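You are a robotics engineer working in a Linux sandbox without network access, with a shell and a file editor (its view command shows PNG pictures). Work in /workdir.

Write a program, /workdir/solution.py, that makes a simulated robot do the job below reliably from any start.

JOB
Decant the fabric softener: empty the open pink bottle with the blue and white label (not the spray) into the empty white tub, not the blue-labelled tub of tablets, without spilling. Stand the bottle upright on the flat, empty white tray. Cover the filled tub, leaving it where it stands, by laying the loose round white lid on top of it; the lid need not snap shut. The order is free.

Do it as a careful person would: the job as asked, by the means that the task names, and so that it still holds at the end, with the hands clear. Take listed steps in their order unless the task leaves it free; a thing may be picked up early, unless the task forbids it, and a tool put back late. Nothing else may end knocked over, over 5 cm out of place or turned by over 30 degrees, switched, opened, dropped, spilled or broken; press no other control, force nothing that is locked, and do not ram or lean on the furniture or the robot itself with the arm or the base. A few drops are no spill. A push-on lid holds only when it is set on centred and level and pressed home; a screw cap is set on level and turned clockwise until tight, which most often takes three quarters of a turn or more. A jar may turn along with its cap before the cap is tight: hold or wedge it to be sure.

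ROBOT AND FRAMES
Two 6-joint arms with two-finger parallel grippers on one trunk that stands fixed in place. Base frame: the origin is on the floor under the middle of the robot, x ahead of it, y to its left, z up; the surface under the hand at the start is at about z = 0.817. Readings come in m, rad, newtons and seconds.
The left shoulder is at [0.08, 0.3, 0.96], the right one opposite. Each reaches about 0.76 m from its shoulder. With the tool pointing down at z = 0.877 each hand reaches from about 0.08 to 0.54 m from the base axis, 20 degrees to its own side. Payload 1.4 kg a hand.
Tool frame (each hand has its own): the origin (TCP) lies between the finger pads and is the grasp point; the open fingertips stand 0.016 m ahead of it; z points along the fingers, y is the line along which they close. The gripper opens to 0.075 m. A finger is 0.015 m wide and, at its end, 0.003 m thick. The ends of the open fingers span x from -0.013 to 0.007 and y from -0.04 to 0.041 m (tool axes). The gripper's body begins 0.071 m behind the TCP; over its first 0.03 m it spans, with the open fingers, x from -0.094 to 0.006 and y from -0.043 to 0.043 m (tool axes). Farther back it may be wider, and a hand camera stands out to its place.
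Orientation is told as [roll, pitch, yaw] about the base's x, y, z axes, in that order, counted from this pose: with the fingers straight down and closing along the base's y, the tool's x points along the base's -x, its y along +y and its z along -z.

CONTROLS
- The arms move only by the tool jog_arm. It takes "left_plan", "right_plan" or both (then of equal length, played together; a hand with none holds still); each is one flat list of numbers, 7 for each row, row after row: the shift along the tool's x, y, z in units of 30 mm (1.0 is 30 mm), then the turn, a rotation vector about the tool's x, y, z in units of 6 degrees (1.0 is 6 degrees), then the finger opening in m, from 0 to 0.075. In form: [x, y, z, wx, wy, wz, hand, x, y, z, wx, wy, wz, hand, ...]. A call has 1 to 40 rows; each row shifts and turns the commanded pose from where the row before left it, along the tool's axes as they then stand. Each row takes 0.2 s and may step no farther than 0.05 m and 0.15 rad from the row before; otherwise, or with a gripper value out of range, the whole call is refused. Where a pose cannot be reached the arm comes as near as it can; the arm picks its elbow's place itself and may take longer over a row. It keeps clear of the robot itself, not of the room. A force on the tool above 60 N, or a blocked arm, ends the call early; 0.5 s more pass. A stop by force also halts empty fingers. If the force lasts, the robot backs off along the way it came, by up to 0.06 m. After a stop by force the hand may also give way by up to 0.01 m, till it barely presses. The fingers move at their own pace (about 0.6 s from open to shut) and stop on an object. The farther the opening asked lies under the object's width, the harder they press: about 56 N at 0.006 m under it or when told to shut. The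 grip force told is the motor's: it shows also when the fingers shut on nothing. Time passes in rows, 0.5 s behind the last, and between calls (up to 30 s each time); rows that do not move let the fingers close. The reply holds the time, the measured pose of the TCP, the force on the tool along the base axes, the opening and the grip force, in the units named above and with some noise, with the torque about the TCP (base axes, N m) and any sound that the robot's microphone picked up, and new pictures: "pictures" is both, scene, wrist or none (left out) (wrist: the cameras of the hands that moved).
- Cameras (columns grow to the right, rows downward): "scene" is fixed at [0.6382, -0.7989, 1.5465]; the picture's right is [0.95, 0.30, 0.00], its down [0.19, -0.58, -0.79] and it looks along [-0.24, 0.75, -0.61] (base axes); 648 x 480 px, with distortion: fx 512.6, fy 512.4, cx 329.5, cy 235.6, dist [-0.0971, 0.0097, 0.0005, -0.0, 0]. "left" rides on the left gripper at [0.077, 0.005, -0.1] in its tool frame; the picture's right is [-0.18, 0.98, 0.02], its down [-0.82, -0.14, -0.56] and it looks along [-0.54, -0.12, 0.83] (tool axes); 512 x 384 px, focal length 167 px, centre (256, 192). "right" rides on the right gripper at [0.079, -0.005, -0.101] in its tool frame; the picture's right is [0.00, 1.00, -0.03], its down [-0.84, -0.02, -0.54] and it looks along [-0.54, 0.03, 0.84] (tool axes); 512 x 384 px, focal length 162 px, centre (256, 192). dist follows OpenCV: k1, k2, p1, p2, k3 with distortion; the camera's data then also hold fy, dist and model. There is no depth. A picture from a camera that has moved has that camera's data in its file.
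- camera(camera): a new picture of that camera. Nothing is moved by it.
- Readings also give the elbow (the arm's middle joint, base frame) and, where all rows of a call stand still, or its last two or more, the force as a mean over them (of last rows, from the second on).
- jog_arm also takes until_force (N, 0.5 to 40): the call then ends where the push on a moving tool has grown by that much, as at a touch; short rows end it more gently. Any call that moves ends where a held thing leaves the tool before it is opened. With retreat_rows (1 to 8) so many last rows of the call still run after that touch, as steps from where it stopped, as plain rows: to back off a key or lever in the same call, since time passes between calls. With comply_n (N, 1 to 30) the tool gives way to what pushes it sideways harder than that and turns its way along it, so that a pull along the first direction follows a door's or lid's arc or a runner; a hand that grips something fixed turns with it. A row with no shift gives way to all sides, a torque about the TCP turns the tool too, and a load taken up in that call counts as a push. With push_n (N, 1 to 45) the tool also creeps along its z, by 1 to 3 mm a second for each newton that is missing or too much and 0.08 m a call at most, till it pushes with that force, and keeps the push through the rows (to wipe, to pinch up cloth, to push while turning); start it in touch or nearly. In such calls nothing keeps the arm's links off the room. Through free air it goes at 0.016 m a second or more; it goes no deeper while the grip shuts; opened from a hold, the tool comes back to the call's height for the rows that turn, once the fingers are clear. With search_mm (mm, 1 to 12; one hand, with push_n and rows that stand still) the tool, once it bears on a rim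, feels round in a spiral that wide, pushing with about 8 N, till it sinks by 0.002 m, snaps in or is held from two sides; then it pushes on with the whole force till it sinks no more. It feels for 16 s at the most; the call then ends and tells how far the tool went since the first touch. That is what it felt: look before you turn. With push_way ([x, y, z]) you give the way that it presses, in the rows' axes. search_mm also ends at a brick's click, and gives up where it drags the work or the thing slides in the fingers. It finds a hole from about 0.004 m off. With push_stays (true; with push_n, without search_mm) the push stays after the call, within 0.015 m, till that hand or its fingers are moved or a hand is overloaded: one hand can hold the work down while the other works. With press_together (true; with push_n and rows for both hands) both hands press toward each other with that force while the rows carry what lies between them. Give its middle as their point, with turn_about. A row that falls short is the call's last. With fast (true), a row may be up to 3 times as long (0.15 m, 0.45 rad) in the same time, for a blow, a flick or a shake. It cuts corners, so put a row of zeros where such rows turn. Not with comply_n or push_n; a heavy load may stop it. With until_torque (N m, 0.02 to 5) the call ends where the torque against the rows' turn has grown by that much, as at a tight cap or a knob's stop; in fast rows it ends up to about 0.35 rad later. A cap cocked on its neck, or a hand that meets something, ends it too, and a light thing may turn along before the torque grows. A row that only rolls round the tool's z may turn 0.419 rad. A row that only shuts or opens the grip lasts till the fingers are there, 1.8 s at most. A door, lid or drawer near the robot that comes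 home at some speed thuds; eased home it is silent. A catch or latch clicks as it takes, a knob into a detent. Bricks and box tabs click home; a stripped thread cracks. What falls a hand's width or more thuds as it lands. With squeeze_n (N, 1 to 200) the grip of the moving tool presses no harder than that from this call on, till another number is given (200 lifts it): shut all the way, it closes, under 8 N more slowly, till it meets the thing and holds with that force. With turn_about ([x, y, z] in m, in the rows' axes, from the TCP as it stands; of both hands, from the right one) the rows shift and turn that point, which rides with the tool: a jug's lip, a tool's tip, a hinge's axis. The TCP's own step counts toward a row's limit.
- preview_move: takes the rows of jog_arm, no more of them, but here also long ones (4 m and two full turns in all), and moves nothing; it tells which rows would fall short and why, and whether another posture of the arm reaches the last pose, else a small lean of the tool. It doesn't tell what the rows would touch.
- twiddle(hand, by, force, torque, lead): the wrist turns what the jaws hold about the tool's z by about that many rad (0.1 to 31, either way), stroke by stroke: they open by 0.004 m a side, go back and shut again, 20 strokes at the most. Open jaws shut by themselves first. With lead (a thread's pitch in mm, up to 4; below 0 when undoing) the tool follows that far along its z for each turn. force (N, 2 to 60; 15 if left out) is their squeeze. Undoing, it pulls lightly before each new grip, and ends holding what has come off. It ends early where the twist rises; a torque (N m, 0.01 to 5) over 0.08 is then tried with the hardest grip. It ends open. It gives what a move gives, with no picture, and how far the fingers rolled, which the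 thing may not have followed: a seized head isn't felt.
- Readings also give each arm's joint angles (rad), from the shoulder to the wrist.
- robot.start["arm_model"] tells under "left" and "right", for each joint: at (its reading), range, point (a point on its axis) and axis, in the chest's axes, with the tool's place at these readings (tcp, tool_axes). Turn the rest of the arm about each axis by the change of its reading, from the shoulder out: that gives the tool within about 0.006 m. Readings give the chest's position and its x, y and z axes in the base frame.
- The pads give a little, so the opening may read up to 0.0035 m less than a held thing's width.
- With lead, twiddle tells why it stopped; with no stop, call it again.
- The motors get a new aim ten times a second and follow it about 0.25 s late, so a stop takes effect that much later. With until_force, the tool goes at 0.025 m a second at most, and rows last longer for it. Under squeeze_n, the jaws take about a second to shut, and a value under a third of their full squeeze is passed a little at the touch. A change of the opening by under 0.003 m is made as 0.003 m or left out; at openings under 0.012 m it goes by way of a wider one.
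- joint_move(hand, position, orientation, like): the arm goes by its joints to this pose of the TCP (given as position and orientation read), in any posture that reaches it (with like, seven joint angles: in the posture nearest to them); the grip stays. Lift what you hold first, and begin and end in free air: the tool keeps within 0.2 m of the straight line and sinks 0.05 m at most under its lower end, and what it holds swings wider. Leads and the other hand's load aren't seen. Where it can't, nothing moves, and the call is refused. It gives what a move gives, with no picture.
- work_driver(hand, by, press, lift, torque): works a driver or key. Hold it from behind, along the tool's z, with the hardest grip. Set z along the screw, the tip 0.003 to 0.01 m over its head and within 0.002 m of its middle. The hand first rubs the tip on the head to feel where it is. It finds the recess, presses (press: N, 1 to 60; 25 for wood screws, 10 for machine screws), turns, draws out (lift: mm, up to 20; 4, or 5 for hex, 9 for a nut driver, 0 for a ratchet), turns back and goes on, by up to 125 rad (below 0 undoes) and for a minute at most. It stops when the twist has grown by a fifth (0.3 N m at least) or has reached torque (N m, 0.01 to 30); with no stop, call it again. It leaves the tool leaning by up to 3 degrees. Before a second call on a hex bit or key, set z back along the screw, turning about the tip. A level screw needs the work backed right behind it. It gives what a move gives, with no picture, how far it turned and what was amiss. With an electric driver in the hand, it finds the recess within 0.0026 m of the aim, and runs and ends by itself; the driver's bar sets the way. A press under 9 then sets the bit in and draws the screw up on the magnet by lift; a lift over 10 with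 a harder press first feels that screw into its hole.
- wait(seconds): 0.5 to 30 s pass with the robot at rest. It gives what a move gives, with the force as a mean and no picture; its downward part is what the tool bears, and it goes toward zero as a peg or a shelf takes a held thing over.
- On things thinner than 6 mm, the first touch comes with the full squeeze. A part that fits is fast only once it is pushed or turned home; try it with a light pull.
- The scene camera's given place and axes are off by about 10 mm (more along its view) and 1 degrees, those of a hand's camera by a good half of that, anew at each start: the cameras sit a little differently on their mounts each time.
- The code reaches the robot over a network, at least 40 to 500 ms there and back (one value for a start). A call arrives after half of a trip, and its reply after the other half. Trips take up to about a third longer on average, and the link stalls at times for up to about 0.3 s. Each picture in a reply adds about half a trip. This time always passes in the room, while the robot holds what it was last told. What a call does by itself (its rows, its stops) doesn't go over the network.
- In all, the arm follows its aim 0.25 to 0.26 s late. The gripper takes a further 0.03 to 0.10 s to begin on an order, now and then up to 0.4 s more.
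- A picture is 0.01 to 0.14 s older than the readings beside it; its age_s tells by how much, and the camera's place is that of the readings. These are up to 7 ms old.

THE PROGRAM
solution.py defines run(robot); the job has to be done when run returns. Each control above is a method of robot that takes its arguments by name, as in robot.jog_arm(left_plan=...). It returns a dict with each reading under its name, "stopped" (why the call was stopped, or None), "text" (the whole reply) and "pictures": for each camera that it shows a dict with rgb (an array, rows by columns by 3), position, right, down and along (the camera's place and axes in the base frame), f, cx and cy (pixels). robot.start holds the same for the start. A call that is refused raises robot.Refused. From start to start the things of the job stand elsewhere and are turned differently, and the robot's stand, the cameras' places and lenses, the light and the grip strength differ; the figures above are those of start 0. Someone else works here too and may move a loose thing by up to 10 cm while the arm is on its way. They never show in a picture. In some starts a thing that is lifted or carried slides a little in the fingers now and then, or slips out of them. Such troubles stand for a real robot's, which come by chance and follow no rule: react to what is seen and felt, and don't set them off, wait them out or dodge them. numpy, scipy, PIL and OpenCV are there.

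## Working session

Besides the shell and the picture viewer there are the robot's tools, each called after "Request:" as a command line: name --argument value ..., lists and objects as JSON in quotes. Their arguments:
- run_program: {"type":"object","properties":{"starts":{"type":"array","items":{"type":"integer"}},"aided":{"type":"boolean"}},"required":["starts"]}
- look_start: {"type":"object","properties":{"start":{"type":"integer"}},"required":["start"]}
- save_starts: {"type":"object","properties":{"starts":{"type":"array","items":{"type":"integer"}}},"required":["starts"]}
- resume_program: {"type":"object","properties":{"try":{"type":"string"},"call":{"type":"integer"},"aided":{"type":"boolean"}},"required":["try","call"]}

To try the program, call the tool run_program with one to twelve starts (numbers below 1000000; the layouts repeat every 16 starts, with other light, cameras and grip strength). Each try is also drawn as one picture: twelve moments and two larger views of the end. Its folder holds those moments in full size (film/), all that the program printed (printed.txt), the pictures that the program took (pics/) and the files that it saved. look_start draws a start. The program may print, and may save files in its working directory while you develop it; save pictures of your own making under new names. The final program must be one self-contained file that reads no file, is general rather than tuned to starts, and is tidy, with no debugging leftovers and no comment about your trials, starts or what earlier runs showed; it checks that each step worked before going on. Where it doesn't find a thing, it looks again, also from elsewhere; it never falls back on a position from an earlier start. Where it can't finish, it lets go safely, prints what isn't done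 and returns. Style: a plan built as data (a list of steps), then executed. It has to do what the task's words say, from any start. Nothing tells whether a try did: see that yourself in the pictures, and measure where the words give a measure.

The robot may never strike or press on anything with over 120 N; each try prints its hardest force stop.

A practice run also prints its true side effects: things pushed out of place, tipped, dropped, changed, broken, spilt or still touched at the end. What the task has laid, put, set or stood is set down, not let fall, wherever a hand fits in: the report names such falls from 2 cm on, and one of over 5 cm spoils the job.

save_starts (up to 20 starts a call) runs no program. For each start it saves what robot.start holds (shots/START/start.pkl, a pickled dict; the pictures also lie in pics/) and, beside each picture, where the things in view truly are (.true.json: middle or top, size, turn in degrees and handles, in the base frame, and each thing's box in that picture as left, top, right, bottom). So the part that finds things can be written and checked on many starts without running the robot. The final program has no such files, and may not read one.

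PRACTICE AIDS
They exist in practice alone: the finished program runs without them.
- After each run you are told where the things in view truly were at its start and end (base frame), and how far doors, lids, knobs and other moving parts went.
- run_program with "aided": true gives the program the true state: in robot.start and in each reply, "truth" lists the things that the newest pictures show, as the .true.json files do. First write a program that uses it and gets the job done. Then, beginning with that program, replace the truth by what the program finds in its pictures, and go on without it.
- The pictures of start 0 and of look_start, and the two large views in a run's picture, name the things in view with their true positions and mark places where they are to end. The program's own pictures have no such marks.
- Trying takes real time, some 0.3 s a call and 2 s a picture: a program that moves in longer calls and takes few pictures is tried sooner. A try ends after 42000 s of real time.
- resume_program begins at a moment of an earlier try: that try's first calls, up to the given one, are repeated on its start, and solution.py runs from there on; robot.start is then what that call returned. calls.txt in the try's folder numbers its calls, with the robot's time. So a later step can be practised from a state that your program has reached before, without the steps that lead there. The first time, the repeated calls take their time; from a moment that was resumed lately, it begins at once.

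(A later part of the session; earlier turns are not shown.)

```bash
cd /workdir; cat src/h_bench.py src/i_moves.py; cat dev/mock.py
```

```text
# ---------------------------------------------------------------- what stands where

class Bench:
    """The counter, the things on it and the cameras that watch them."""

    def __init__(self, robot):
        self.robot, self.belief, self.readings = robot, Belief(), dict(robot.start)
        self.arms = self.left, self.right = [Arm(robot, name, self.belief, self.readings) for name in ("left", "right")]
        self.standing, self.edge, self.edge_votes = {}, None, 0.0
        self.drained, self.bottle_weights = False, []
        self.scene = View(robot.start["pictures"]["scene"]).pose
        self.belief.renew("level", [0.012], 0.817)
        self.belief.renew("room", [10 * DEG])
        self.belief.renew("scene", [0.012] * 3 + [1.0 * DEG] * 3)
        for thing in THINGS:
            self.belief.renew((thing, "size"), [0.012])
        self.level_view(self.view(robot.start["pictures"]["scene"]), 15 * DEG)

    @property
    def level(self):
        return self.belief["level"][0]

    @property
    def room(self):
        """Axes of the room: x into the counter, y along its front edge."""
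        return turn(self.belief["room"] * UP)

    def inset(self, points):
        """How far points lie in from the counter's front edge."""
        return (points - self.edge) @ self.room[:, 0]

    def holder(self, thing):
        return next((arm for arm in self.arms if arm.held is thing), None)

    def knows(self, thing):
        return thing in self.standing or self.holder(thing) is not None

    def other(self, arm):
        return self.right if arm is self.left else self.left

    def nearer_arm(self, thing):
        return self.left if self.place(thing)[1] > 0 else self.right

    def pose(self, thing):
        arm = self.holder(thing)
        if arm:
            return arm.tool() @ arm.hold()
        return self.standing[thing].shifted(np.append(self.belief[thing], self.level))

    def stand(self, thing, pose, doubt):
        """Count a thing as standing in this pose."""
        self.standing[thing] = Pose((pose.place[2] - self.level) * UP, pose.axes)
        self.belief.renew(thing, [doubt] * 2, pose.place[:2])

    def place(self, thing):
        return self.pose(thing).place

    def size(self, thing):
        return 1 + self.belief[thing, "size"][0]

    def distance(self, thing, points):
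        pose = self.pose(thing)
        return thing.distance((points - pose.place) @ pose.axes)

    def clearance(self, points, ignore=(), arm=None):
        """How far each cloud of points keeps from the counter, from what stands on it and from an arm with its load."""
        distances = [outside(-self.inset(points), points[..., 2] - self.level)]
        distances += [self.distance(thing, points) for thing in self.standing if thing not in ignore]
        if arm:
            distances += [arm.distance(points)] + ([self.distance(arm.held, points)] if arm.held else [])
        return np.min(distances, axis=(0, -1))

    def wait(self, seconds):
        self.readings.update(self.robot.wait(seconds=seconds))

    # -------- pictures

    def camera(self, view):
        return view.arm.tool(view.joints) @ view.arm.mount if view.arm else nudged(self.scene, self.belief["scene"])

    def view(self, picture, arm=None):
        view = View(picture, arm)
        view.pose, clouds = self.camera(view), []
        for other in self.arms:
            hand = [other.tool().apply(part) for part in hand_parts(other.read("opening"))]
            clouds += hand[:4] if other is arm else hand + arm_parts(other.side, other.joints())
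        view.cover = view.covered(clouds)
        return view

    def level_view(self, view, span):
        """Learn from the room's straight lines how the view's camera is turned."""
        axes, unsure = view.room_axes(self.room.T @ view.pose.axes, span)
        if unsure < 0.5 * DEG:
            self.belief.learn(lambda: turn_vector(self.room @ axes @ self.camera(view).axes.T),
                              np.eye(3) * (0.12 * DEG + 2 * unsure) ** 2)
        view.pose = self.camera(view)
        return view

    def picture(self, arm=None):
        name = arm.name if arm else "scene"
        return self.robot.camera(camera=name)["pictures"][name]

    def look(self, arm=None, span=3 * DEG):
        """A new view from an arm's camera, or from the fixed one."""
        view = self.view(self.picture(arm), arm)
        return self.level_view(view, span) if arm else view

    def look_all(self):
        """New views from all three cameras, first from that of a hand that holds something."""
        return [self.look(arm) for arm in (*sorted(self.arms, key=lambda arm: not arm.held), None)]

    def calibrate(self, arm, pictures):
        """Find how a camera sits on its hand from the open fingers in its pictures."""
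        view = View({**pictures[0], "rgb": np.mean([picture["rgb"] for picture in pictures], 0)})
        view.pose, outline = arm.mount, finger_outline(arm.read("opening"))
        fit = fit_outline(view, None, lambda eye: outline, Pose([0, 0, 0]), spread_of(0.0055, 0.6 * DEG), 20000)
        if fit.support > 0.8:
            arm.mount = fit.pose.inverse() @ arm.mount
        return fit.support > 0.8

    def look_for(self, thing, view, others=THINGS):
        """The view, brought up to date, with what may hide the thing in it; a raised lid counts as in front."""
        view.pose, clouds = self.camera(view), []
        foot = self.place(thing)[2] if self.knows(thing) else self.level
        for other in filter(self.knows, others):
            cloud = self.pose(other).apply(other.cloud)
            if other is not thing and cloud[:, 2].max() > foot + 0.02:
                clouds.append((cloud + view.pose.place) / 2 if other is LID else cloud)
        return view, view.covered(clouds)

    # -------- finding things

    def sightings(self, thing, looks, guess, spread, combine):
        """How convincing the thing's outline is near a guessed pose, and its fit in each view that shows it."""
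        found, total, weight = [], 0.0, 0.1
        may_lean = guess.place[2] > self.level + 0.02
        spread = spread_of(spread, DEG * np.array([3 * may_lean, 3 * may_lean, 3 * (thing is TRAY)]))
        for view, cover in looks:
            if view.shows(guess.apply(thing.cloud), cover).mean() < 0.25:
                continue
            fit = fit_outline(view, cover, thing.outline, guess, spread, 8000 if may_lean else 1500)
            merit = fit.support
            if thing.tints:
                score, shown = np.ravel(tint_scores(view, cover, thing, fit.pose.place[None, None], combine))
                merit *= 1 - 0.4 * max(shown - 1.5 * score, 0)
            if fit.shown > 0.35:
                total, weight = total + fit.shown ** 2 * merit, weight + fit.shown ** 2
                found += [(view, fit)] if merit > 0.45 else []
        return total / weight, found

    def note(self, thing, view, fit):
        """Take in one sighting; tell whether it agrees with what is believed."""
        count = 6 if self.holder(thing) else 3
        least = [0.7 * MM + 0.002 * np.linalg.norm(fit.pose.place - view.pose.place)] * 3 + [0.4 * DEG] * 3
        noise = np.linalg.inv(fit.sure[:count, :count] + np.eye(count)) + np.diag(least[:count]) ** 2

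        def miss():
            local = self.camera(view).inverse() @ self.pose(thing)
            pose = view.pose @ Pose(local.place / self.size(thing), local.axes)
            return np.append(pose.place - fit.pose.place, np.cross(fit.pose.axes[:, 2], pose.axes[:, 2]))[:count]

        return self.belief.learn(miss, noise, 14 + 2 * count)

    def check_hold(self, arm, views):
        """Measure anew how a thing lies in the hand, by the views that agree best; tell whether it is seen there."""
        thing, found = arm.held, []
        for view in views:
            pose, look = self.pose(thing), self.look_for(thing, view)
            spread = spread_of(*np.split(thing.play, 2), pose.axes)
            fits = [fit_outline(*look, thing.outline, pose @ Pose(slide), scale * spread, count)
                    for slide, scale, count in [(0 * UP, 1, 500), (0 * UP, 3, 8000),
                                                *((slide, 2, 3000) for slide in thing.slides)]]
            fit = max(fits, key=lambda fit: (fit.support + 0.06 * (fit is fits[0])) * min(fit.shown + 0.5, 1))
            found += [(view, fit)] if fit.shown > 0.33 and fit.support > 0.45 else []
        if not found:
            return False
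        arm.first_hold, outcomes = arm.hold(), []
        before = self.belief.state, self.belief.doubt
        for first, scale in product(range(len(found)), (1, 8)):
            self.belief.state, self.belief.doubt = map(np.copy, before)
            self.belief.renew((arm.name, "hold"), scale * thing.play)
            agreed = sum(fit.support for view, fit in found[first:] + found[:first] if self.note(thing, view, fit))
            outcomes.append((agreed - 0.01 * (scale + first), self.belief.state, self.belief.doubt))
        _, self.belief.state, self.belief.doubt = max(outcomes, key=lambda outcome: outcome[0])
        return True

    def free_places(self, thing):
        """Where on the plan a thing can stand: on the counter, in reach and clear of the others."""
        reach = np.min([np.linalg.norm((PLAN_GRID - arm_root(side))[..., :2], axis=-1) for side in (-1, 1)], 0)
        free = (reach < 0.84) & (True if self.edge is None else self.inset(PLAN_GRID) > 0)
        for other in set(self.standing) - {thing, TRAY}:
            free &= np.linalg.norm((PLAN_GRID - self.place(other))[..., :2], axis=-1) > other.radius + 0.025
        return free

    def locate(self, thing, views, spread=0.005):
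        """Look for a thing where it was, round there and then all over the counter; tell whether it was found."""
        looks, free = [self.look_for(thing, view) for view in views], self.free_places(thing)
        known = [self.pose(thing)] if thing in self.standing else []
        near = [free & (np.linalg.norm((PLAN_GRID - pose.place)[..., :2], axis=-1) < 0.13) for pose in known]
        merit, found = self.sightings(thing, looks, known[0], 0.003, np.mean) if known else (0, [])
        base = known and known[0]
        for allowed in (*near, free):
            for guess in (*known, *likely_poses(looks, thing, self.level, allowed, 4 if allowed is free else 2)):
                rival = self.sightings(thing, looks, guess, (spread + 0.003, spread + 0.003, spread), np.min)
                if rival[0] > max(merit + 0.05, 0.55):
                    (merit, found), base = rival, guess
            if merit > 0.55:
                break
        if merit < 0.42 or not found:
            return False
        found.sort(key=lambda sighting: -np.linalg.det(sighting[1].sure[:2, :2]))
        best = found[0][1].pose
        if not known or abs(base.place[2] - known[0].place[2]) > 0.01 or not self.note(thing, *found[0]):
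            self.stand(thing, Pose([*best.place[:2], base.place[2]]), 0.05)
            self.note(thing, *found[0])
        self.standing[thing].axes = best.axes
        for sighting in found[1:]:
            self.note(thing, *sighting)
        return True

    def pink_in_tub(self, view):
        """The share of the tub's mouth through which a view shows the softener."""
        mouth = heading(np.arange(24) * np.pi / 12) * np.linspace(0.01, 0.05, 5)[:, None, None] + TUB.height * UP
        match, seen = colour_match(*self.look_for(TUB, view, [BOTTLE]), mouth + self.place(TUB), PINK, self.level)
        return np.mean(seen & (match > 0.4))

    def find_edge(self, views):
        """Find the counter's front edge: roughly from all views so far, and finely from these."""
        for view in views:
            view.pose = self.camera(view)
        votes = sum(edge_votes(view, self.room, self.level) for view in views)
        self.edge_votes = self.edge_votes + votes
        near = np.abs(EDGE_DEPTHS - EDGE_DEPTHS[self.edge_votes.max(0).argmax()]) < 0.008
        self.edge = self.room[:, 0] * EDGE_DEPTHS[near][votes.max(0)[near].argmax()]


# ---------------------------------------------------------------- getting about

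CARRY_HEIGHT, STAND_OFF = 0.065, 0.075
DETOURS = sorted(product((0.0, 0.04, 0.07, 0.1, 0.15, 0.22), (0.0, 0.05, 0.11), (0.0, 0.05, 0.11)),
                 key=lambda detour: np.dot(detour, (1, 3, 3)))


def bulk(arm):
    """Points on the hand and on what it holds, in the tool's frame."""
    hand = skin(hand_parts(max(arm.asked, arm.read("opening"))))
    return np.vstack([hand, arm.hold().apply(arm.held.cloud)]) if arm.held else hand


def options(*choices):
    """Every combination of the choices, one array for each."""
    return box(*choices).T


def choose(bench, arm, poses, cost, points, ignore=(), least=0.006, beside=None):
    """The index and the cost of the best row of poses that is all in reach and free, or None."""
    room = arm.room(poses).min(1)
    rows = np.flatnonzero(room > 0.02)
    cost = cost[rows] + 100 * np.maximum(0.16 - room[rows], 0) ** 2
    rows, cost = (values[np.argsort(cost)[:300]] for values in (rows, cost))
    free = bench.clearance(poses[rows].apply(points), ignore, beside).min(1)
    cost = np.where(free > least, cost + 100 * np.maximum(least + 0.015 - free, 0), np.inf)
    return (rows[cost.argmin()], cost.min()) if np.isfinite(cost).any() else None


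def routes(arm, start, goal):
    """The direct way, then ever longer ones that rise and draw in toward the shoulder."""
    yield start, goal
    high = max(start.place[2], goal.place[2])
    for rise, *pulls in DETOURS:
        yield start, *(end.shifted((high + rise - end.place[2]) * UP - pull * heading(arm.azimuth(end.place)))
                       for end, pull in zip((start, goal), pulls)), goal


def travel(bench, arm, goal):
    """Take the hand to a pose through free air."""
    start, points, other = arm.tool(), bulk(arm), bench.other(arm)
    at_ends = min(bench.clearance(end.apply(points), (), other) for end in (start, goal))
    for wanted in (min(0.03, at_ends - 0.003), min(0.012, at_ends - 0.006)):
        for route, straight in product(routes(arm, start, goal), (False, True)):
            path = np.vstack([arm.joints_for(a.line_to(b)) if straight else
                              np.linspace(arm.joints_for(a), arm.joints_for(b), 30) for a, b in zip(route, route[1:])])
            tools = arm.tool(path)
            upright = arm.held is not BOTTLE or (tools @ arm.hold()).tilt().max() < bench.pose(BOTTLE).tilt() + 8 * DEG
            in_reach = joint_room(path).min() > min(joint_room(arm.joints()), 0) - 0.02
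            if upright and in_reach and bench.clearance(tools.apply(points), (), other).min() > wanted:
                return arm.follow(path, *((0.025, 0.1) if arm.held else (0.045, 0.14)))
    raise Setback(f"the {arm.name} hand has no free way")


def backed_off(pose, distance=STAND_OFF):
    return pose.shifted(-distance * heading(bearing(pose.axes[..., 2])) + 0.2 * distance * UP)


def rest_pose(arm):
    return Pose([0.30, 0.38 * arm.side, 1.05], tool_axes(-15 * DEG * arm.side, 58 * DEG))


def survey_poses(arm):
    """Poses high over the counter's edge, from which the hand's camera overlooks it."""
    return [Pose([x, y * arm.side, z], tool_axes(azimuth * DEG * arm.side, pitch * DEG)) for x, y, z, azimuth, pitch in
            ((0.45, 0.20, 1.075, -14, 63), (0.47, 0.36, 1.08, -5, 58), (0.50, 0.17, 1.09, -16, 52))]


def rest(bench, arm):
    if np.linalg.norm(arm.tool().place - rest_pose(arm).place) > 0.02:
        travel(bench, arm, rest_pose(arm))


def look_over(bench, arm, place, short, height):
    """Bring an empty hand about so far short of a place and so high over the counter, and look."""
    back, rise, pitch = options(np.arange(0, 0.25, 0.02), np.arange(0, 0.16, 0.03), np.arange(40, 76, 5) * DEG)
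    way, arm.asked = arm.azimuth(place), WIDE_OPEN
    places = np.append(place[:2], bench.level) - np.outer(short + back, heading(way)) + np.outer(height + rise, UP)
    poses = Pose(places, tool_axes(way, pitch))
    best = choose(bench, arm, poses[:, None], 20 * (back + rise) + np.abs(pitch - 65 * DEG), bulk(arm),
                  least=0.025, beside=bench.other(arm))
    travel(bench, arm, poses[best[0]] if best else rest_pose(arm))
    return bench.look(arm)


def confirm(bench, thing, views, within=np.inf):
    """See the thing again, and make sure that it is within so far of where it was taken to be."""
    before = bench.place(thing)
    if not bench.locate(thing, views):
        raise Setback(f"the {thing.name} is not where it was")
    if gap(before, bench.place(thing)) > within:
        raise Setback(f"the {thing.name} has been moved")


def grasp(bench, arm, thing, squeeze):
    """Shut the fingers on a thing that stands between them."""
    pose = bench.pose(thing)
    arm.fingers(0.0, squeeze_n=squeeze)
    arm.held, arm.first_hold = thing, arm.tool().inverse() @ pose
    arm.taken_at, arm.taken_from = arm.tool(), pose.place
    bench.belief.renew((arm.name, "hold"), thing.play)
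    del bench.standing[thing]
    feel_grip(bench, arm)


def let_go(bench, arm, height=0.0):
    """Count the held thing as standing under the hand, so high over the counter."""
    bench.stand(arm.held, Pose([*bench.place(arm.held)[:2], bench.level + height]), 0.004)
    arm.held, arm.weight = None, 0.0


def feel_grip(bench, arm):
    thing = arm.held
    if arm.read("opening") < 0.002:
        let_go(bench, arm)
        raise Setback(f"the {thing.name} is not in the fingers")


def holds_well(arm):
    """Whether the fingers lie where they have a safe hold: well over the lid's edge, or on the bottle's body."""
    tcp = arm.hold().inverse().place
    if arm.held is LID:
        return gap(tcp, UP) < LID.radius + 0.009
    return tcp[2] < 0.106 and gap(tcp, UP) < 0.016 and arm.read("opening") > 0.057


def see_grip(bench, arm, views):
    feel_grip(bench, arm)
    if not (bench.check_hold(arm, views) and holds_well(arm)):
        raise Setback(f"the {arm.held.name} has slid in the fingers")


# ---------------------------------------------------------------- steps: looking round

def prepare_cameras(bench):
    """Raise both hands and learn how their cameras sit and point."""
    for arm in bench.arms:
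        pictures = [bench.robot.start["pictures"][arm.name]]
        for pose in survey_poses(arm):
            if arm.calibrated:
                break
            for goal in (pose, rest_pose(arm)):
                arm.move(goal, 0.045, 0.14)
                pictures.append(bench.picture(arm))
            arm.calibrated = any(bench.calibrate(arm, some) for some in (pictures, pictures[-2:], pictures[-3:-1]))
        bench.look(arm, 10 * DEG)


def cameras_ready(bench):
    return all(arm.calibrated for arm in bench.arms)


def survey(bench):
    """Find everything that is not in a hand, looking from further places while something is missing."""
    missing = [thing for thing in THINGS if not bench.holder(thing)]
    for poses in zip(*map(survey_poses, bench.arms)):
        views = [bench.look()]
        for arm, pose in zip(bench.arms, poses):
            if bench.edge is None:
                arm.move(pose, 0.045, 0.14)
            elif not arm.held and bench.clearance(pose.apply(bulk(arm)), (), bench.other(arm)) > 0.02:
                travel(bench, arm, pose)
            views.append(bench.look(arm))
        if bench.edge is None:
            bench.find_edge(views)
        missing = [thing for thing in missing if not bench.locate(thing, views, 0.005 if bench.standing else 0.01)]
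        if not any(arm.held for arm in bench.arms):
            bench.find_edge(views)
        if not missing:
            return


def all_found(bench):
    return all(map(bench.knows, THINGS))


from lib import *
import lib, traceback
class Fake:
    Refused=ValueError
    def __init__(s,st):
        s.start=st; s.P={h:rpose(st,h) for h in('left','right')}; s.o={h:0.075 for h in s.P}; s.n=0; s.rows=0; s.room=9
    def rep(s):
        r={'stopped':None,'text':'','pictures':s.start['pictures']}
        for h,p in s.P.items(): r[h+'_position']=p.place; r[h+'_orientation']=Rotation.from_matrix(p.axes*[-1,1,-1]).as_euler('xyz'); r[h+'_opening']=s.o[h]
        b=B[-1] if B else None; a=b and b.holder(BOTTLE)
        if a:
            z=(a.tool(solve_joints(a.side,s.P[a.name]))@a.hold()).place[2]-b.level-0.002
            if z<0: r[a.name+'_position']=r[a.name+'_position']-z*UP
        return r
    def camera(s,**k): return s.rep()
    wait=camera
    def jog_arm(s,**k):
        s.n+=1
        for h in s.P:
            for row in np.reshape(k.get(h+'_plan',[]),(-1,7)):
                assert np.linalg.norm(row[:3])*.03<=.05 and np.linalg.norm(row[3:6])*6*DEG<=.15
                s.P[h]=s.P[h]@Pose(row[:3]*.03,turn(row[3:6]*6*DEG)); s.o[h]=row[6] or (0.064 if s.o[h]>0.05 else 0.009); s.rows+=1
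        return s.rep()
def sim(i,rng=None,amt=0.1,new=False):
    st=pickle.load(open(f'../shots/{i}/start.pkl','rb')); T=truth(i); P={t:tpose(T,t) for t in (BOTTLE,TUB,LID,TRAY)}; psi=(T[NL]['yaw']%360-180)*DEG; ev=[]; edge=P[LID].place*[1,1,0]-0.039*heading(psi)
    if new:
        U=rng.uniform; psi=U(-8,8)*DEG; rb=np.array([U(-.5,-.445),U(.245,.355),0]); z=U(.808,.832); R=turn(psi*UP); edge=-rb[0]*heading(psi)
        while 1:
            Q={LID:(.039,0),BOTTLE:(U(.03,.225),U(.31,.45)),TUB:(U(.055,.185),U(.15,.275)),TRAY:(U(.07,.15),U(.5,.67))}
            P={t:Pose(R@(np.array([*q,z])-rb),turn(U(0,7)*UP) if t is TRAY else None) for t,q in Q.items()}
            if gap(Q[BOTTLE],Q[TUB])>0.125 and gap(Q[BOTTLE],Q[TRAY])>0.125 and TRAY.distance(P[TRAY].inverse().apply([P[BOTTLE].place]))[0]>0.05: break
        ev.append(' '.join('%s%s'%(t.name[:2],P[t].place[:2]) for t in P))
    if rng and amt:
        t=[BOTTLE,TUB,LID,TRAY][rng.integers(4)]
        while 1:
            p=P[t].shifted(heading(rng.uniform(0,7))*rng.uniform(0.3,1)*amt); ins=(p.place-edge)@heading(psi)
            if 0.3-t.radius>ins>(0.03 if t is LID else t.radius*.8) and all(gap(p.place,P[o].place)>min(t.radius,.08)+min(o.radius,.08)+0.02 for o in P if o is not t): break
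        P[t]=p; ev.append(f'[{t.name}->{p.place[:2]}]')
    class V: pass
    Bench.view=lambda b,*a:V(); Bench.level_view=lambda b,v,*a:v; Bench.calibrate=lambda *a:True; Bench.check_hold=lambda *a:True; Bench.look_for=lambda b,t,v:(v,None)
    BI={h:(rng.normal(0,1,6)*DEG*np.array([.8,.6,.6,3,3,3]) if rng else np.zeros(6)) for h in('left','right')}
    def fe(b,*a): [b.belief.renew((h,'joints'),[1e-3]*6,BI[h]) for h in BI]; b.belief.renew('room',[1e-3],psi); b.belief.renew('level',[1e-3],P[LID].place[2]); b.edge=heading(psi)*(edge@heading(psi))
    def loc(b,t,*a,**k):
        if t not in b.standing: b.stand(t,P[t],1e-3)
        return True
    Bench.lean=lambda *a:LEAN[0]*np.array([1.,0,0]); Bench.find_edge=fe; Bench.locate=loc; Bench.pink_in_tub=lambda b,v:0.05
    for k,v in STUBS.items(): setattr(lib,k,v)
    def g(b,arm,t,*a):
        z=arm.tool().axes[:,2]; ev.append('%s:%s p%.0f a%.0f'%(arm.name[0],t.name[0],-np.arcsin(z[2])/DEG,(bearing(z)-arm.azimuth(arm.tool().place))/DEG)); return G0(b,arm,t,*a)
    lib.grasp=g; lib.print=lambda *a:ev.append(' '.join(map(str,a)))
    r=Fake(st); t0=time.time(); w=r.wait
    def wt(**k):
        b=B[-1]
        if b.holder(BOTTLE): ev.append('tilt%.0f'%(b.pose(BOTTLE).tilt()/DEG))
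        return w()
    r.wait=wt
    try: lib.run(r)
    except Exception: print(traceback.format_exc()[-600:]); sys.exit()
    print(i,'%.0fs'%(time.time()-t0),' | '.join(e for k,e in enumerate(ev) if e not in ev[:k])[:330])
LEAN=[0]; G0=lib.grasp; B=[]; I0=Bench.__init__; Bench.__init__=lambda b,r:(B.append(b),I0(b,r))[1]
S0=lib.slide_lid
def sl(b,shift): S0(b,shift); b.stand(LID,b.pose(LID).shifted(shift),1e-3); lib.print('slid')
STUBS={'slide_lid':sl}
if __name__=='__main__':
    if sys.argv[1]=='r':
        for k in range(int(sys.argv[2]),int(sys.argv[3])): print(k,end=': '); sim(k%16,np.random.default_rng(k))
    elif sys.argv[1] in 'nm':
        for k in range(int(sys.argv[2]),int(sys.argv[3])): print(k,end=': '); sim(k%16,np.random.default_rng(k),0.1*(sys.argv[1]=='m'),True)
    else:
        for i in sys.argv[1:]: sim(int(i))
```

```bash
cd /workdir; for r in 022_start128 022_start135 022_start137 023_start129; do echo == $r; grep -n -B3 -A3 pink runs/$r/trace.txt | cut -c1-170 | tail -40; done
```

```text
== 022_start128
125-182 231.0 locate tub True l0.81/0.5 s0.78/0.4 [ 0.512 -0.071  0.864] tilt 0.0 err [ 4.  0. -2.] ttilt 0
126-183 236.7 >> lid_on_tub
127-186 236.7 locate tub True l0.82/0.5 s0.77/0.4 r0.82/0.5 [ 0.512 -0.071  0.864] tilt 0.0 err [ 4.  0. -2.] ttilt 0
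128:186 236.7 pink left 0.01 lightened 2.1
129:186 236.7 pink right 0.00 lightened 2.1
130:186 236.7 pink None 0.00 lightened 2.1
131-186 236.7 locate lid True s0.51/1.0 l0.69/0.9 r0.72/1.0 [ 0.52  -0.071  0.914] tilt 0.0 err [-2. -3. -3.] ttilt 6
132-186 236.7 << lid_on_tub True
133-186 236.7 >> centre_lid
134-190 245.4 locate tub True r0.74/0.5 s0.78/0.4 [ 0.512 -0.071  0.864] tilt 0.0 err [ 4.  0. -2.] ttilt 0
135:190 245.4 pink right 0.03 lightened 2.1
136:190 245.4 pink None 0.00 lightened 2.1
137-190 245.4 locate lid True r0.71/1.0 s0.63/1.0 [ 0.522 -0.068  0.914] tilt 0.0 err [ 0. -0. -3.] ttilt 6
138-190 245.4 lean [4.6 1.4 0. ]
139-193 249.2 locate lid True r0.81/0.6 s0.61/0.5 [ 0.522 -0.07   0.915] tilt 0.0 err [ 0. -2. -2.] ttilt 6
--
141-199 261.5 settle right 1.6 w 0.0 room 0.58
142-201 265.6 settle right 0.9 w -0.4 room 0.80
143-205 270.2 locate tub True r0.75/0.7 s0.67/0.5 [ 0.511 -0.071  0.864] tilt 0.0 err [13.  3. -2.] ttilt 0
144:205 270.2 pink right 0.00 lightened 2.1
145:205 270.2 pink None 0.00 lightened 2.1
146-205 270.2 locate lid True r0.75/1.0 s0.64/1.0 [ 0.506 -0.071  0.914] tilt 0.0 err [8. 3. 0.] ttilt 0
147-205 270.2 lean [ 2.7 -0.3  0. ]
148-205 270.2 >> lid_centred
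== 022_start135
125-198 232.5 locate tub True l0.85/0.5 [ 0.573 -0.098  0.862] tilt 0.0 err [1. 2. 0.] ttilt 0
126-199 237.5 >> lid_on_tub
127-202 237.5 locate tub True l0.83/0.5 r0.83/0.5 [ 0.573 -0.098  0.862] tilt 0.0 err [ 1.  2. -0.] ttilt 0
128:202 237.5 pink left 0.02 lightened 2.1
129:202 237.5 pink right 0.00 lightened 2.1
130:202 237.5 pink None 0.00 lightened 2.1
131-202 237.5 locate lid True s0.60/1.0 l0.77/1.0 r0.57/1.0 [ 0.578 -0.103  0.912] tilt 0.0 err [-4.  2. -2.] ttilt 6
132-202 237.5 << lid_on_tub True
133-202 237.5 >> centre_lid
134-206 246.1 locate tub True r0.76/0.5 s0.79/0.4 [ 0.573 -0.099  0.862] tilt 0.0 err [1. 1. 0.] ttilt 0
135:206 246.1 pink right 0.00 lightened 2.1
136:206 246.1 pink None 0.00 lightened 2.1
137-206 246.1 locate lid True r0.59/1.0 s0.61/0.9 [ 0.579 -0.102  0.912] tilt 0.0 err [-3.  3. -2.] ttilt 6
138-206 246.1 lean [ 4.6 -3.1  0. ]
139-209 250.1 locate lid True r0.71/0.5 [ 0.578 -0.104  0.913] tilt 0.0 err [-4.  1. -1.] ttilt 6
--
141-215 261.9 settle right 1.4 w 0.4 room 0.45
142-218 266.9 settle right 0.8 w -0.0 room 0.61
143-222 271.1 locate tub True s0.81/0.4 [ 0.572 -0.099  0.863] tilt 0.0 err [ 4. -2.  1.] ttilt 0
144:222 271.1 pink right 0.00 lightened 2.1
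145:222 271.1 pink None 0.00 lightened 2.1
146-222 271.1 locate lid True r0.69/1.0 s0.61/0.8 [ 0.567 -0.097  0.912] tilt 0.0 err [0. 0. 1.] ttilt 0
147-222 271.1 lean [-0.  -0.6  0. ]
148-222 271.1 >> lid_centred
== 022_start137
126-192 298.6 locate tub True s0.79/0.5 l0.83/0.6 [ 0.566 -0.004  0.868] tilt 0.0 err [ 2.  0. -1.] ttilt 0
127-193 305.2 >> lid_on_tub
128-196 305.2 locate tub True s0.79/0.5 l0.82/0.6 r0.78/0.6 [ 0.566 -0.004  0.868] tilt 0.0 err [ 2.  0. -1.] ttilt 0
129:196 305.2 pink left 0.00 lightened 3.1
130:196 305.2 pink right 0.00 lightened 3.1
131:196 305.2 pink None 0.00 lightened 3.1
132-196 305.2 locate lid True l0.54/1.0 r0.74/1.0 [0.569 0.001 0.918] tilt 0.0 err [ -9. -12.  -2.] ttilt 7
133-196 305.2 << lid_on_tub True
134-196 305.2 >> centre_lid
135-200 316.2 locate tub True r0.77/0.5 s0.84/0.5 [ 0.566 -0.004  0.868] tilt 0.0 err [ 2.  0. -1.] ttilt 0
136:200 316.2 pink right 0.07 lightened 3.1
137:200 316.2 pink None 0.00 lightened 3.1
138-200 316.2 locate lid True r0.59/1.0 [0.57  0.001 0.918] tilt 0.0 err [ -8. -12.  -2.] ttilt 7
139-200 316.2 lean [4.5 5.2 0. ]
140-204 326.7 locate lid True l0.46/1.0 s0.51/0.4 [0.572 0.004 0.918] tilt 0.0 err [-6. -9. -2.] ttilt 7
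--
142-208 338.6 settle left 1.1 w 1.5 room 0.61
143-210 342.8 settle left 1.3 w -0.1 room 0.67
144-215 353.4 locate tub True r0.76/0.5 s0.85/0.5 [ 0.566 -0.004  0.868] tilt 0.0 err [ 2. -0. -1.] ttilt 0
145:215 353.4 pink right 0.00 lightened 3.1
146:215 353.4 pink None 0.00 lightened 3.1
147-215 353.4 locate lid True r0.75/1.0 s0.47/1.0 [ 0.567 -0.004  0.918] tilt 0.0 err [4. 0. 0.] ttilt 0
148-215 353.4 lean [-1.1  0.4  0. ]
149-215 353.4 >> lid_centred
== 023_start129
144-214 258.4 >> lay_lid
145-214 258.4 >> lid_on_tub
146-217 258.4 locate tub True s0.77/0.5 l0.83/0.5 r0.83/0.5 [ 0.632 -0.096  0.858] tilt 0.0 err [ 2.  2. -1.] ttilt 0
147:217 258.4 pink left 0.00 lightened 2.6
148:217 258.4 pink right 0.01 lightened 2.6
149:217 258.4 pink None 0.00 lightened 2.6
150-217 258.4 locate lid True s0.60/1.0 r0.86/1.0 l0.83/0.9 [ 0.642 -0.095  0.908] tilt 9.8 err [-1.  3. -2.] ttilt 6
151-217 258.4 << lid_on_tub True
152-217 258.4 >> centre_lid
153-221 268.7 locate tub True r0.83/0.5 s0.77/0.5 [ 0.633 -0.094  0.858] tilt 0.0 err [ 3.  4. -1.] ttilt 0
154:221 268.7 pink right 0.03 lightened 2.6
155:221 268.7 pink None 0.00 lightened 2.6
156-221 268.7 locate lid True r0.92/1.0 s0.69/1.0 [ 0.644 -0.094  0.908] tilt 5.6 err [ 1.  4. -2.] ttilt 6
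157-221 268.7 PUSHED
158-224 271.0 locate tub True r0.82/0.5 s0.77/0.5 [ 0.633 -0.094  0.858] tilt 0.0 err [ 3.  4. -1.] ttilt 0
159:224 271.0 pink right 0.03 lightened 2.6
160:224 271.0 pink None 0.00 lightened 2.6
161-224 271.0 locate lid True s0.68/1.0 r0.89/1.0 [ 0.644 -0.094  0.909] tilt 7.0 err [ 1.  4. -1.] ttilt 6
162-224 271.0 PUSHED
163-227 273.2 locate tub True r0.81/0.5 s0.75/0.5 [ 0.633 -0.095  0.859] tilt 0.0 err [ 3.  3. -0.] ttilt 0
164:227 273.2 pink right 0.03 lightened 2.6
165:227 273.2 pink None 0.00 lightened 2.6
166-227 273.2 locate lid True r0.89/1.0 s0.68/1.0 [ 0.644 -0.095  0.909] tilt 5.9 err [ 1.  3. -1.] ttilt 6
167-227 273.2 >> lid_centred
168-227 273.2 << lid_centred True
```

```bash
cd /workdir; tail -25 runs/024_start140/trace.txt | cut -c1-170; ls runs/024_start140/pics | tail -12; ls runs/022_start137/pics | grep -E "^(19[89]|200)"; cat dev/mont.py
```

```text
267 404.3 >> secure_loads
268 406.9 >> withdraw
268 406.9 >> survey
273 413.1 locate bottle True s0.78/1.0 l0.76/1.0 r0.79/1.0 [0.631 0.299 0.908] tilt 0.0
273 413.1 locate tub True r0.75/1.0 l0.82/1.0 s0.70/1.0 [ 0.548 -0.06   0.86 ] tilt 0.0
273 413.1 locate lid False  [ 0.548 -0.063  0.816] tilt 0.0
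273 413.1 locate tray True s0.90/0.8 l0.93/0.8 r0.95/0.8 [0.63  0.298 0.819] tilt 0.0
278 423.2 locate lid True r0.48/0.7 l0.54/0.4 s0.46/0.5 [ 0.548 -0.063  0.816] tilt 0.0
278 423.2 >> draw_lid_out
282 430.4 locate lid False  [ 0.548 -0.063  0.816] tilt 0.0
282 430.4 SETBACK the lid is not where it was
282 430.4 >> secure_loads
283 433.0 >> withdraw
283 433.0 >> survey
288 439.1 locate bottle True s0.78/1.0 l0.76/1.0 r0.78/1.0 [0.631 0.299 0.909] tilt 0.0
288 439.1 locate tub True r0.73/1.0 l0.82/1.0 s0.70/1.0 [ 0.548 -0.06   0.86 ] tilt 0.0
288 439.1 locate lid False  [ 0.548 -0.063  0.816] tilt 0.0
288 439.1 locate tray True s0.90/0.8 l0.92/0.8 r0.95/0.8 [0.63  0.298 0.819] tilt 0.0
293 449.1 locate lid True r0.49/0.7 l0.51/0.5 s0.47/0.5 [ 0.548 -0.063  0.816] tilt 0.0
293 449.1 >> draw_lid_out
297 456.1 locate lid False  [ 0.548 -0.063  0.816] tilt 0.0
297 456.1 SETBACK the lid is not where it was
299 460.1 fingers left 0.075 [0.302 0.382 1.049] az -15 pitch 58 0.1
301 465.5 fingers right 0.075 [ 0.3   -0.382  1.05 ] az 15 pitch 58 0.1
301 465.5 cpu 84
311_right.json
311_right.png
312_scene.json
312_scene.png
314_left.json
314_left.png
316_right.json
316_right.png
319_right.json
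319_right.png
320_scene.json
320_scene.png
import cv2,numpy as np,sys,pickle
def mont(ims,cols,out,scale=1.0,labels=None):
    ims=[cv2.resize(i,None,fx=scale,fy=scale,interpolation=cv2.INTER_CUBIC if scale>1 else cv2.INTER_AREA) for i in ims]
    H=max(i.shape[0] for i in ims); W=max(i.shape[1] for i in ims)
    ims=[cv2.copyMakeBorder(i,0,H-i.shape[0],0,W-i.shape[1],0) for i in ims]
    if labels:
        for i,l in zip(ims,labels): cv2.putText(i,str(l),(4,16),0,0.55,(0,255,255),1,cv2.LINE_AA)
    while len(ims)%cols: ims.append(np.zeros_like(ims[0]))
    cv2.imwrite(out,np.vstack([np.hstack(ims[k:k+cols]) for k in range(0,len(ims),cols)]))
if __name__=='__main__':
    run,cols,scale=sys.argv[1],int(sys.argv[2]),float(sys.argv[3])
    L=pickle.load(open(run+'/log.pkl','rb'))
    ims=[L[int(a[:-1])][2]['pictures'][{'s':'scene','l':'left','r':'right'}[a[-1]]]['rgb'][:,:,::-1] for a in sys.argv[4:]]
    mont(ims,cols,'/workdir/v/m.png',scale,[a+' '+str(L[int(a[:-1])][0]) for a in sys.argv[4:]])
```

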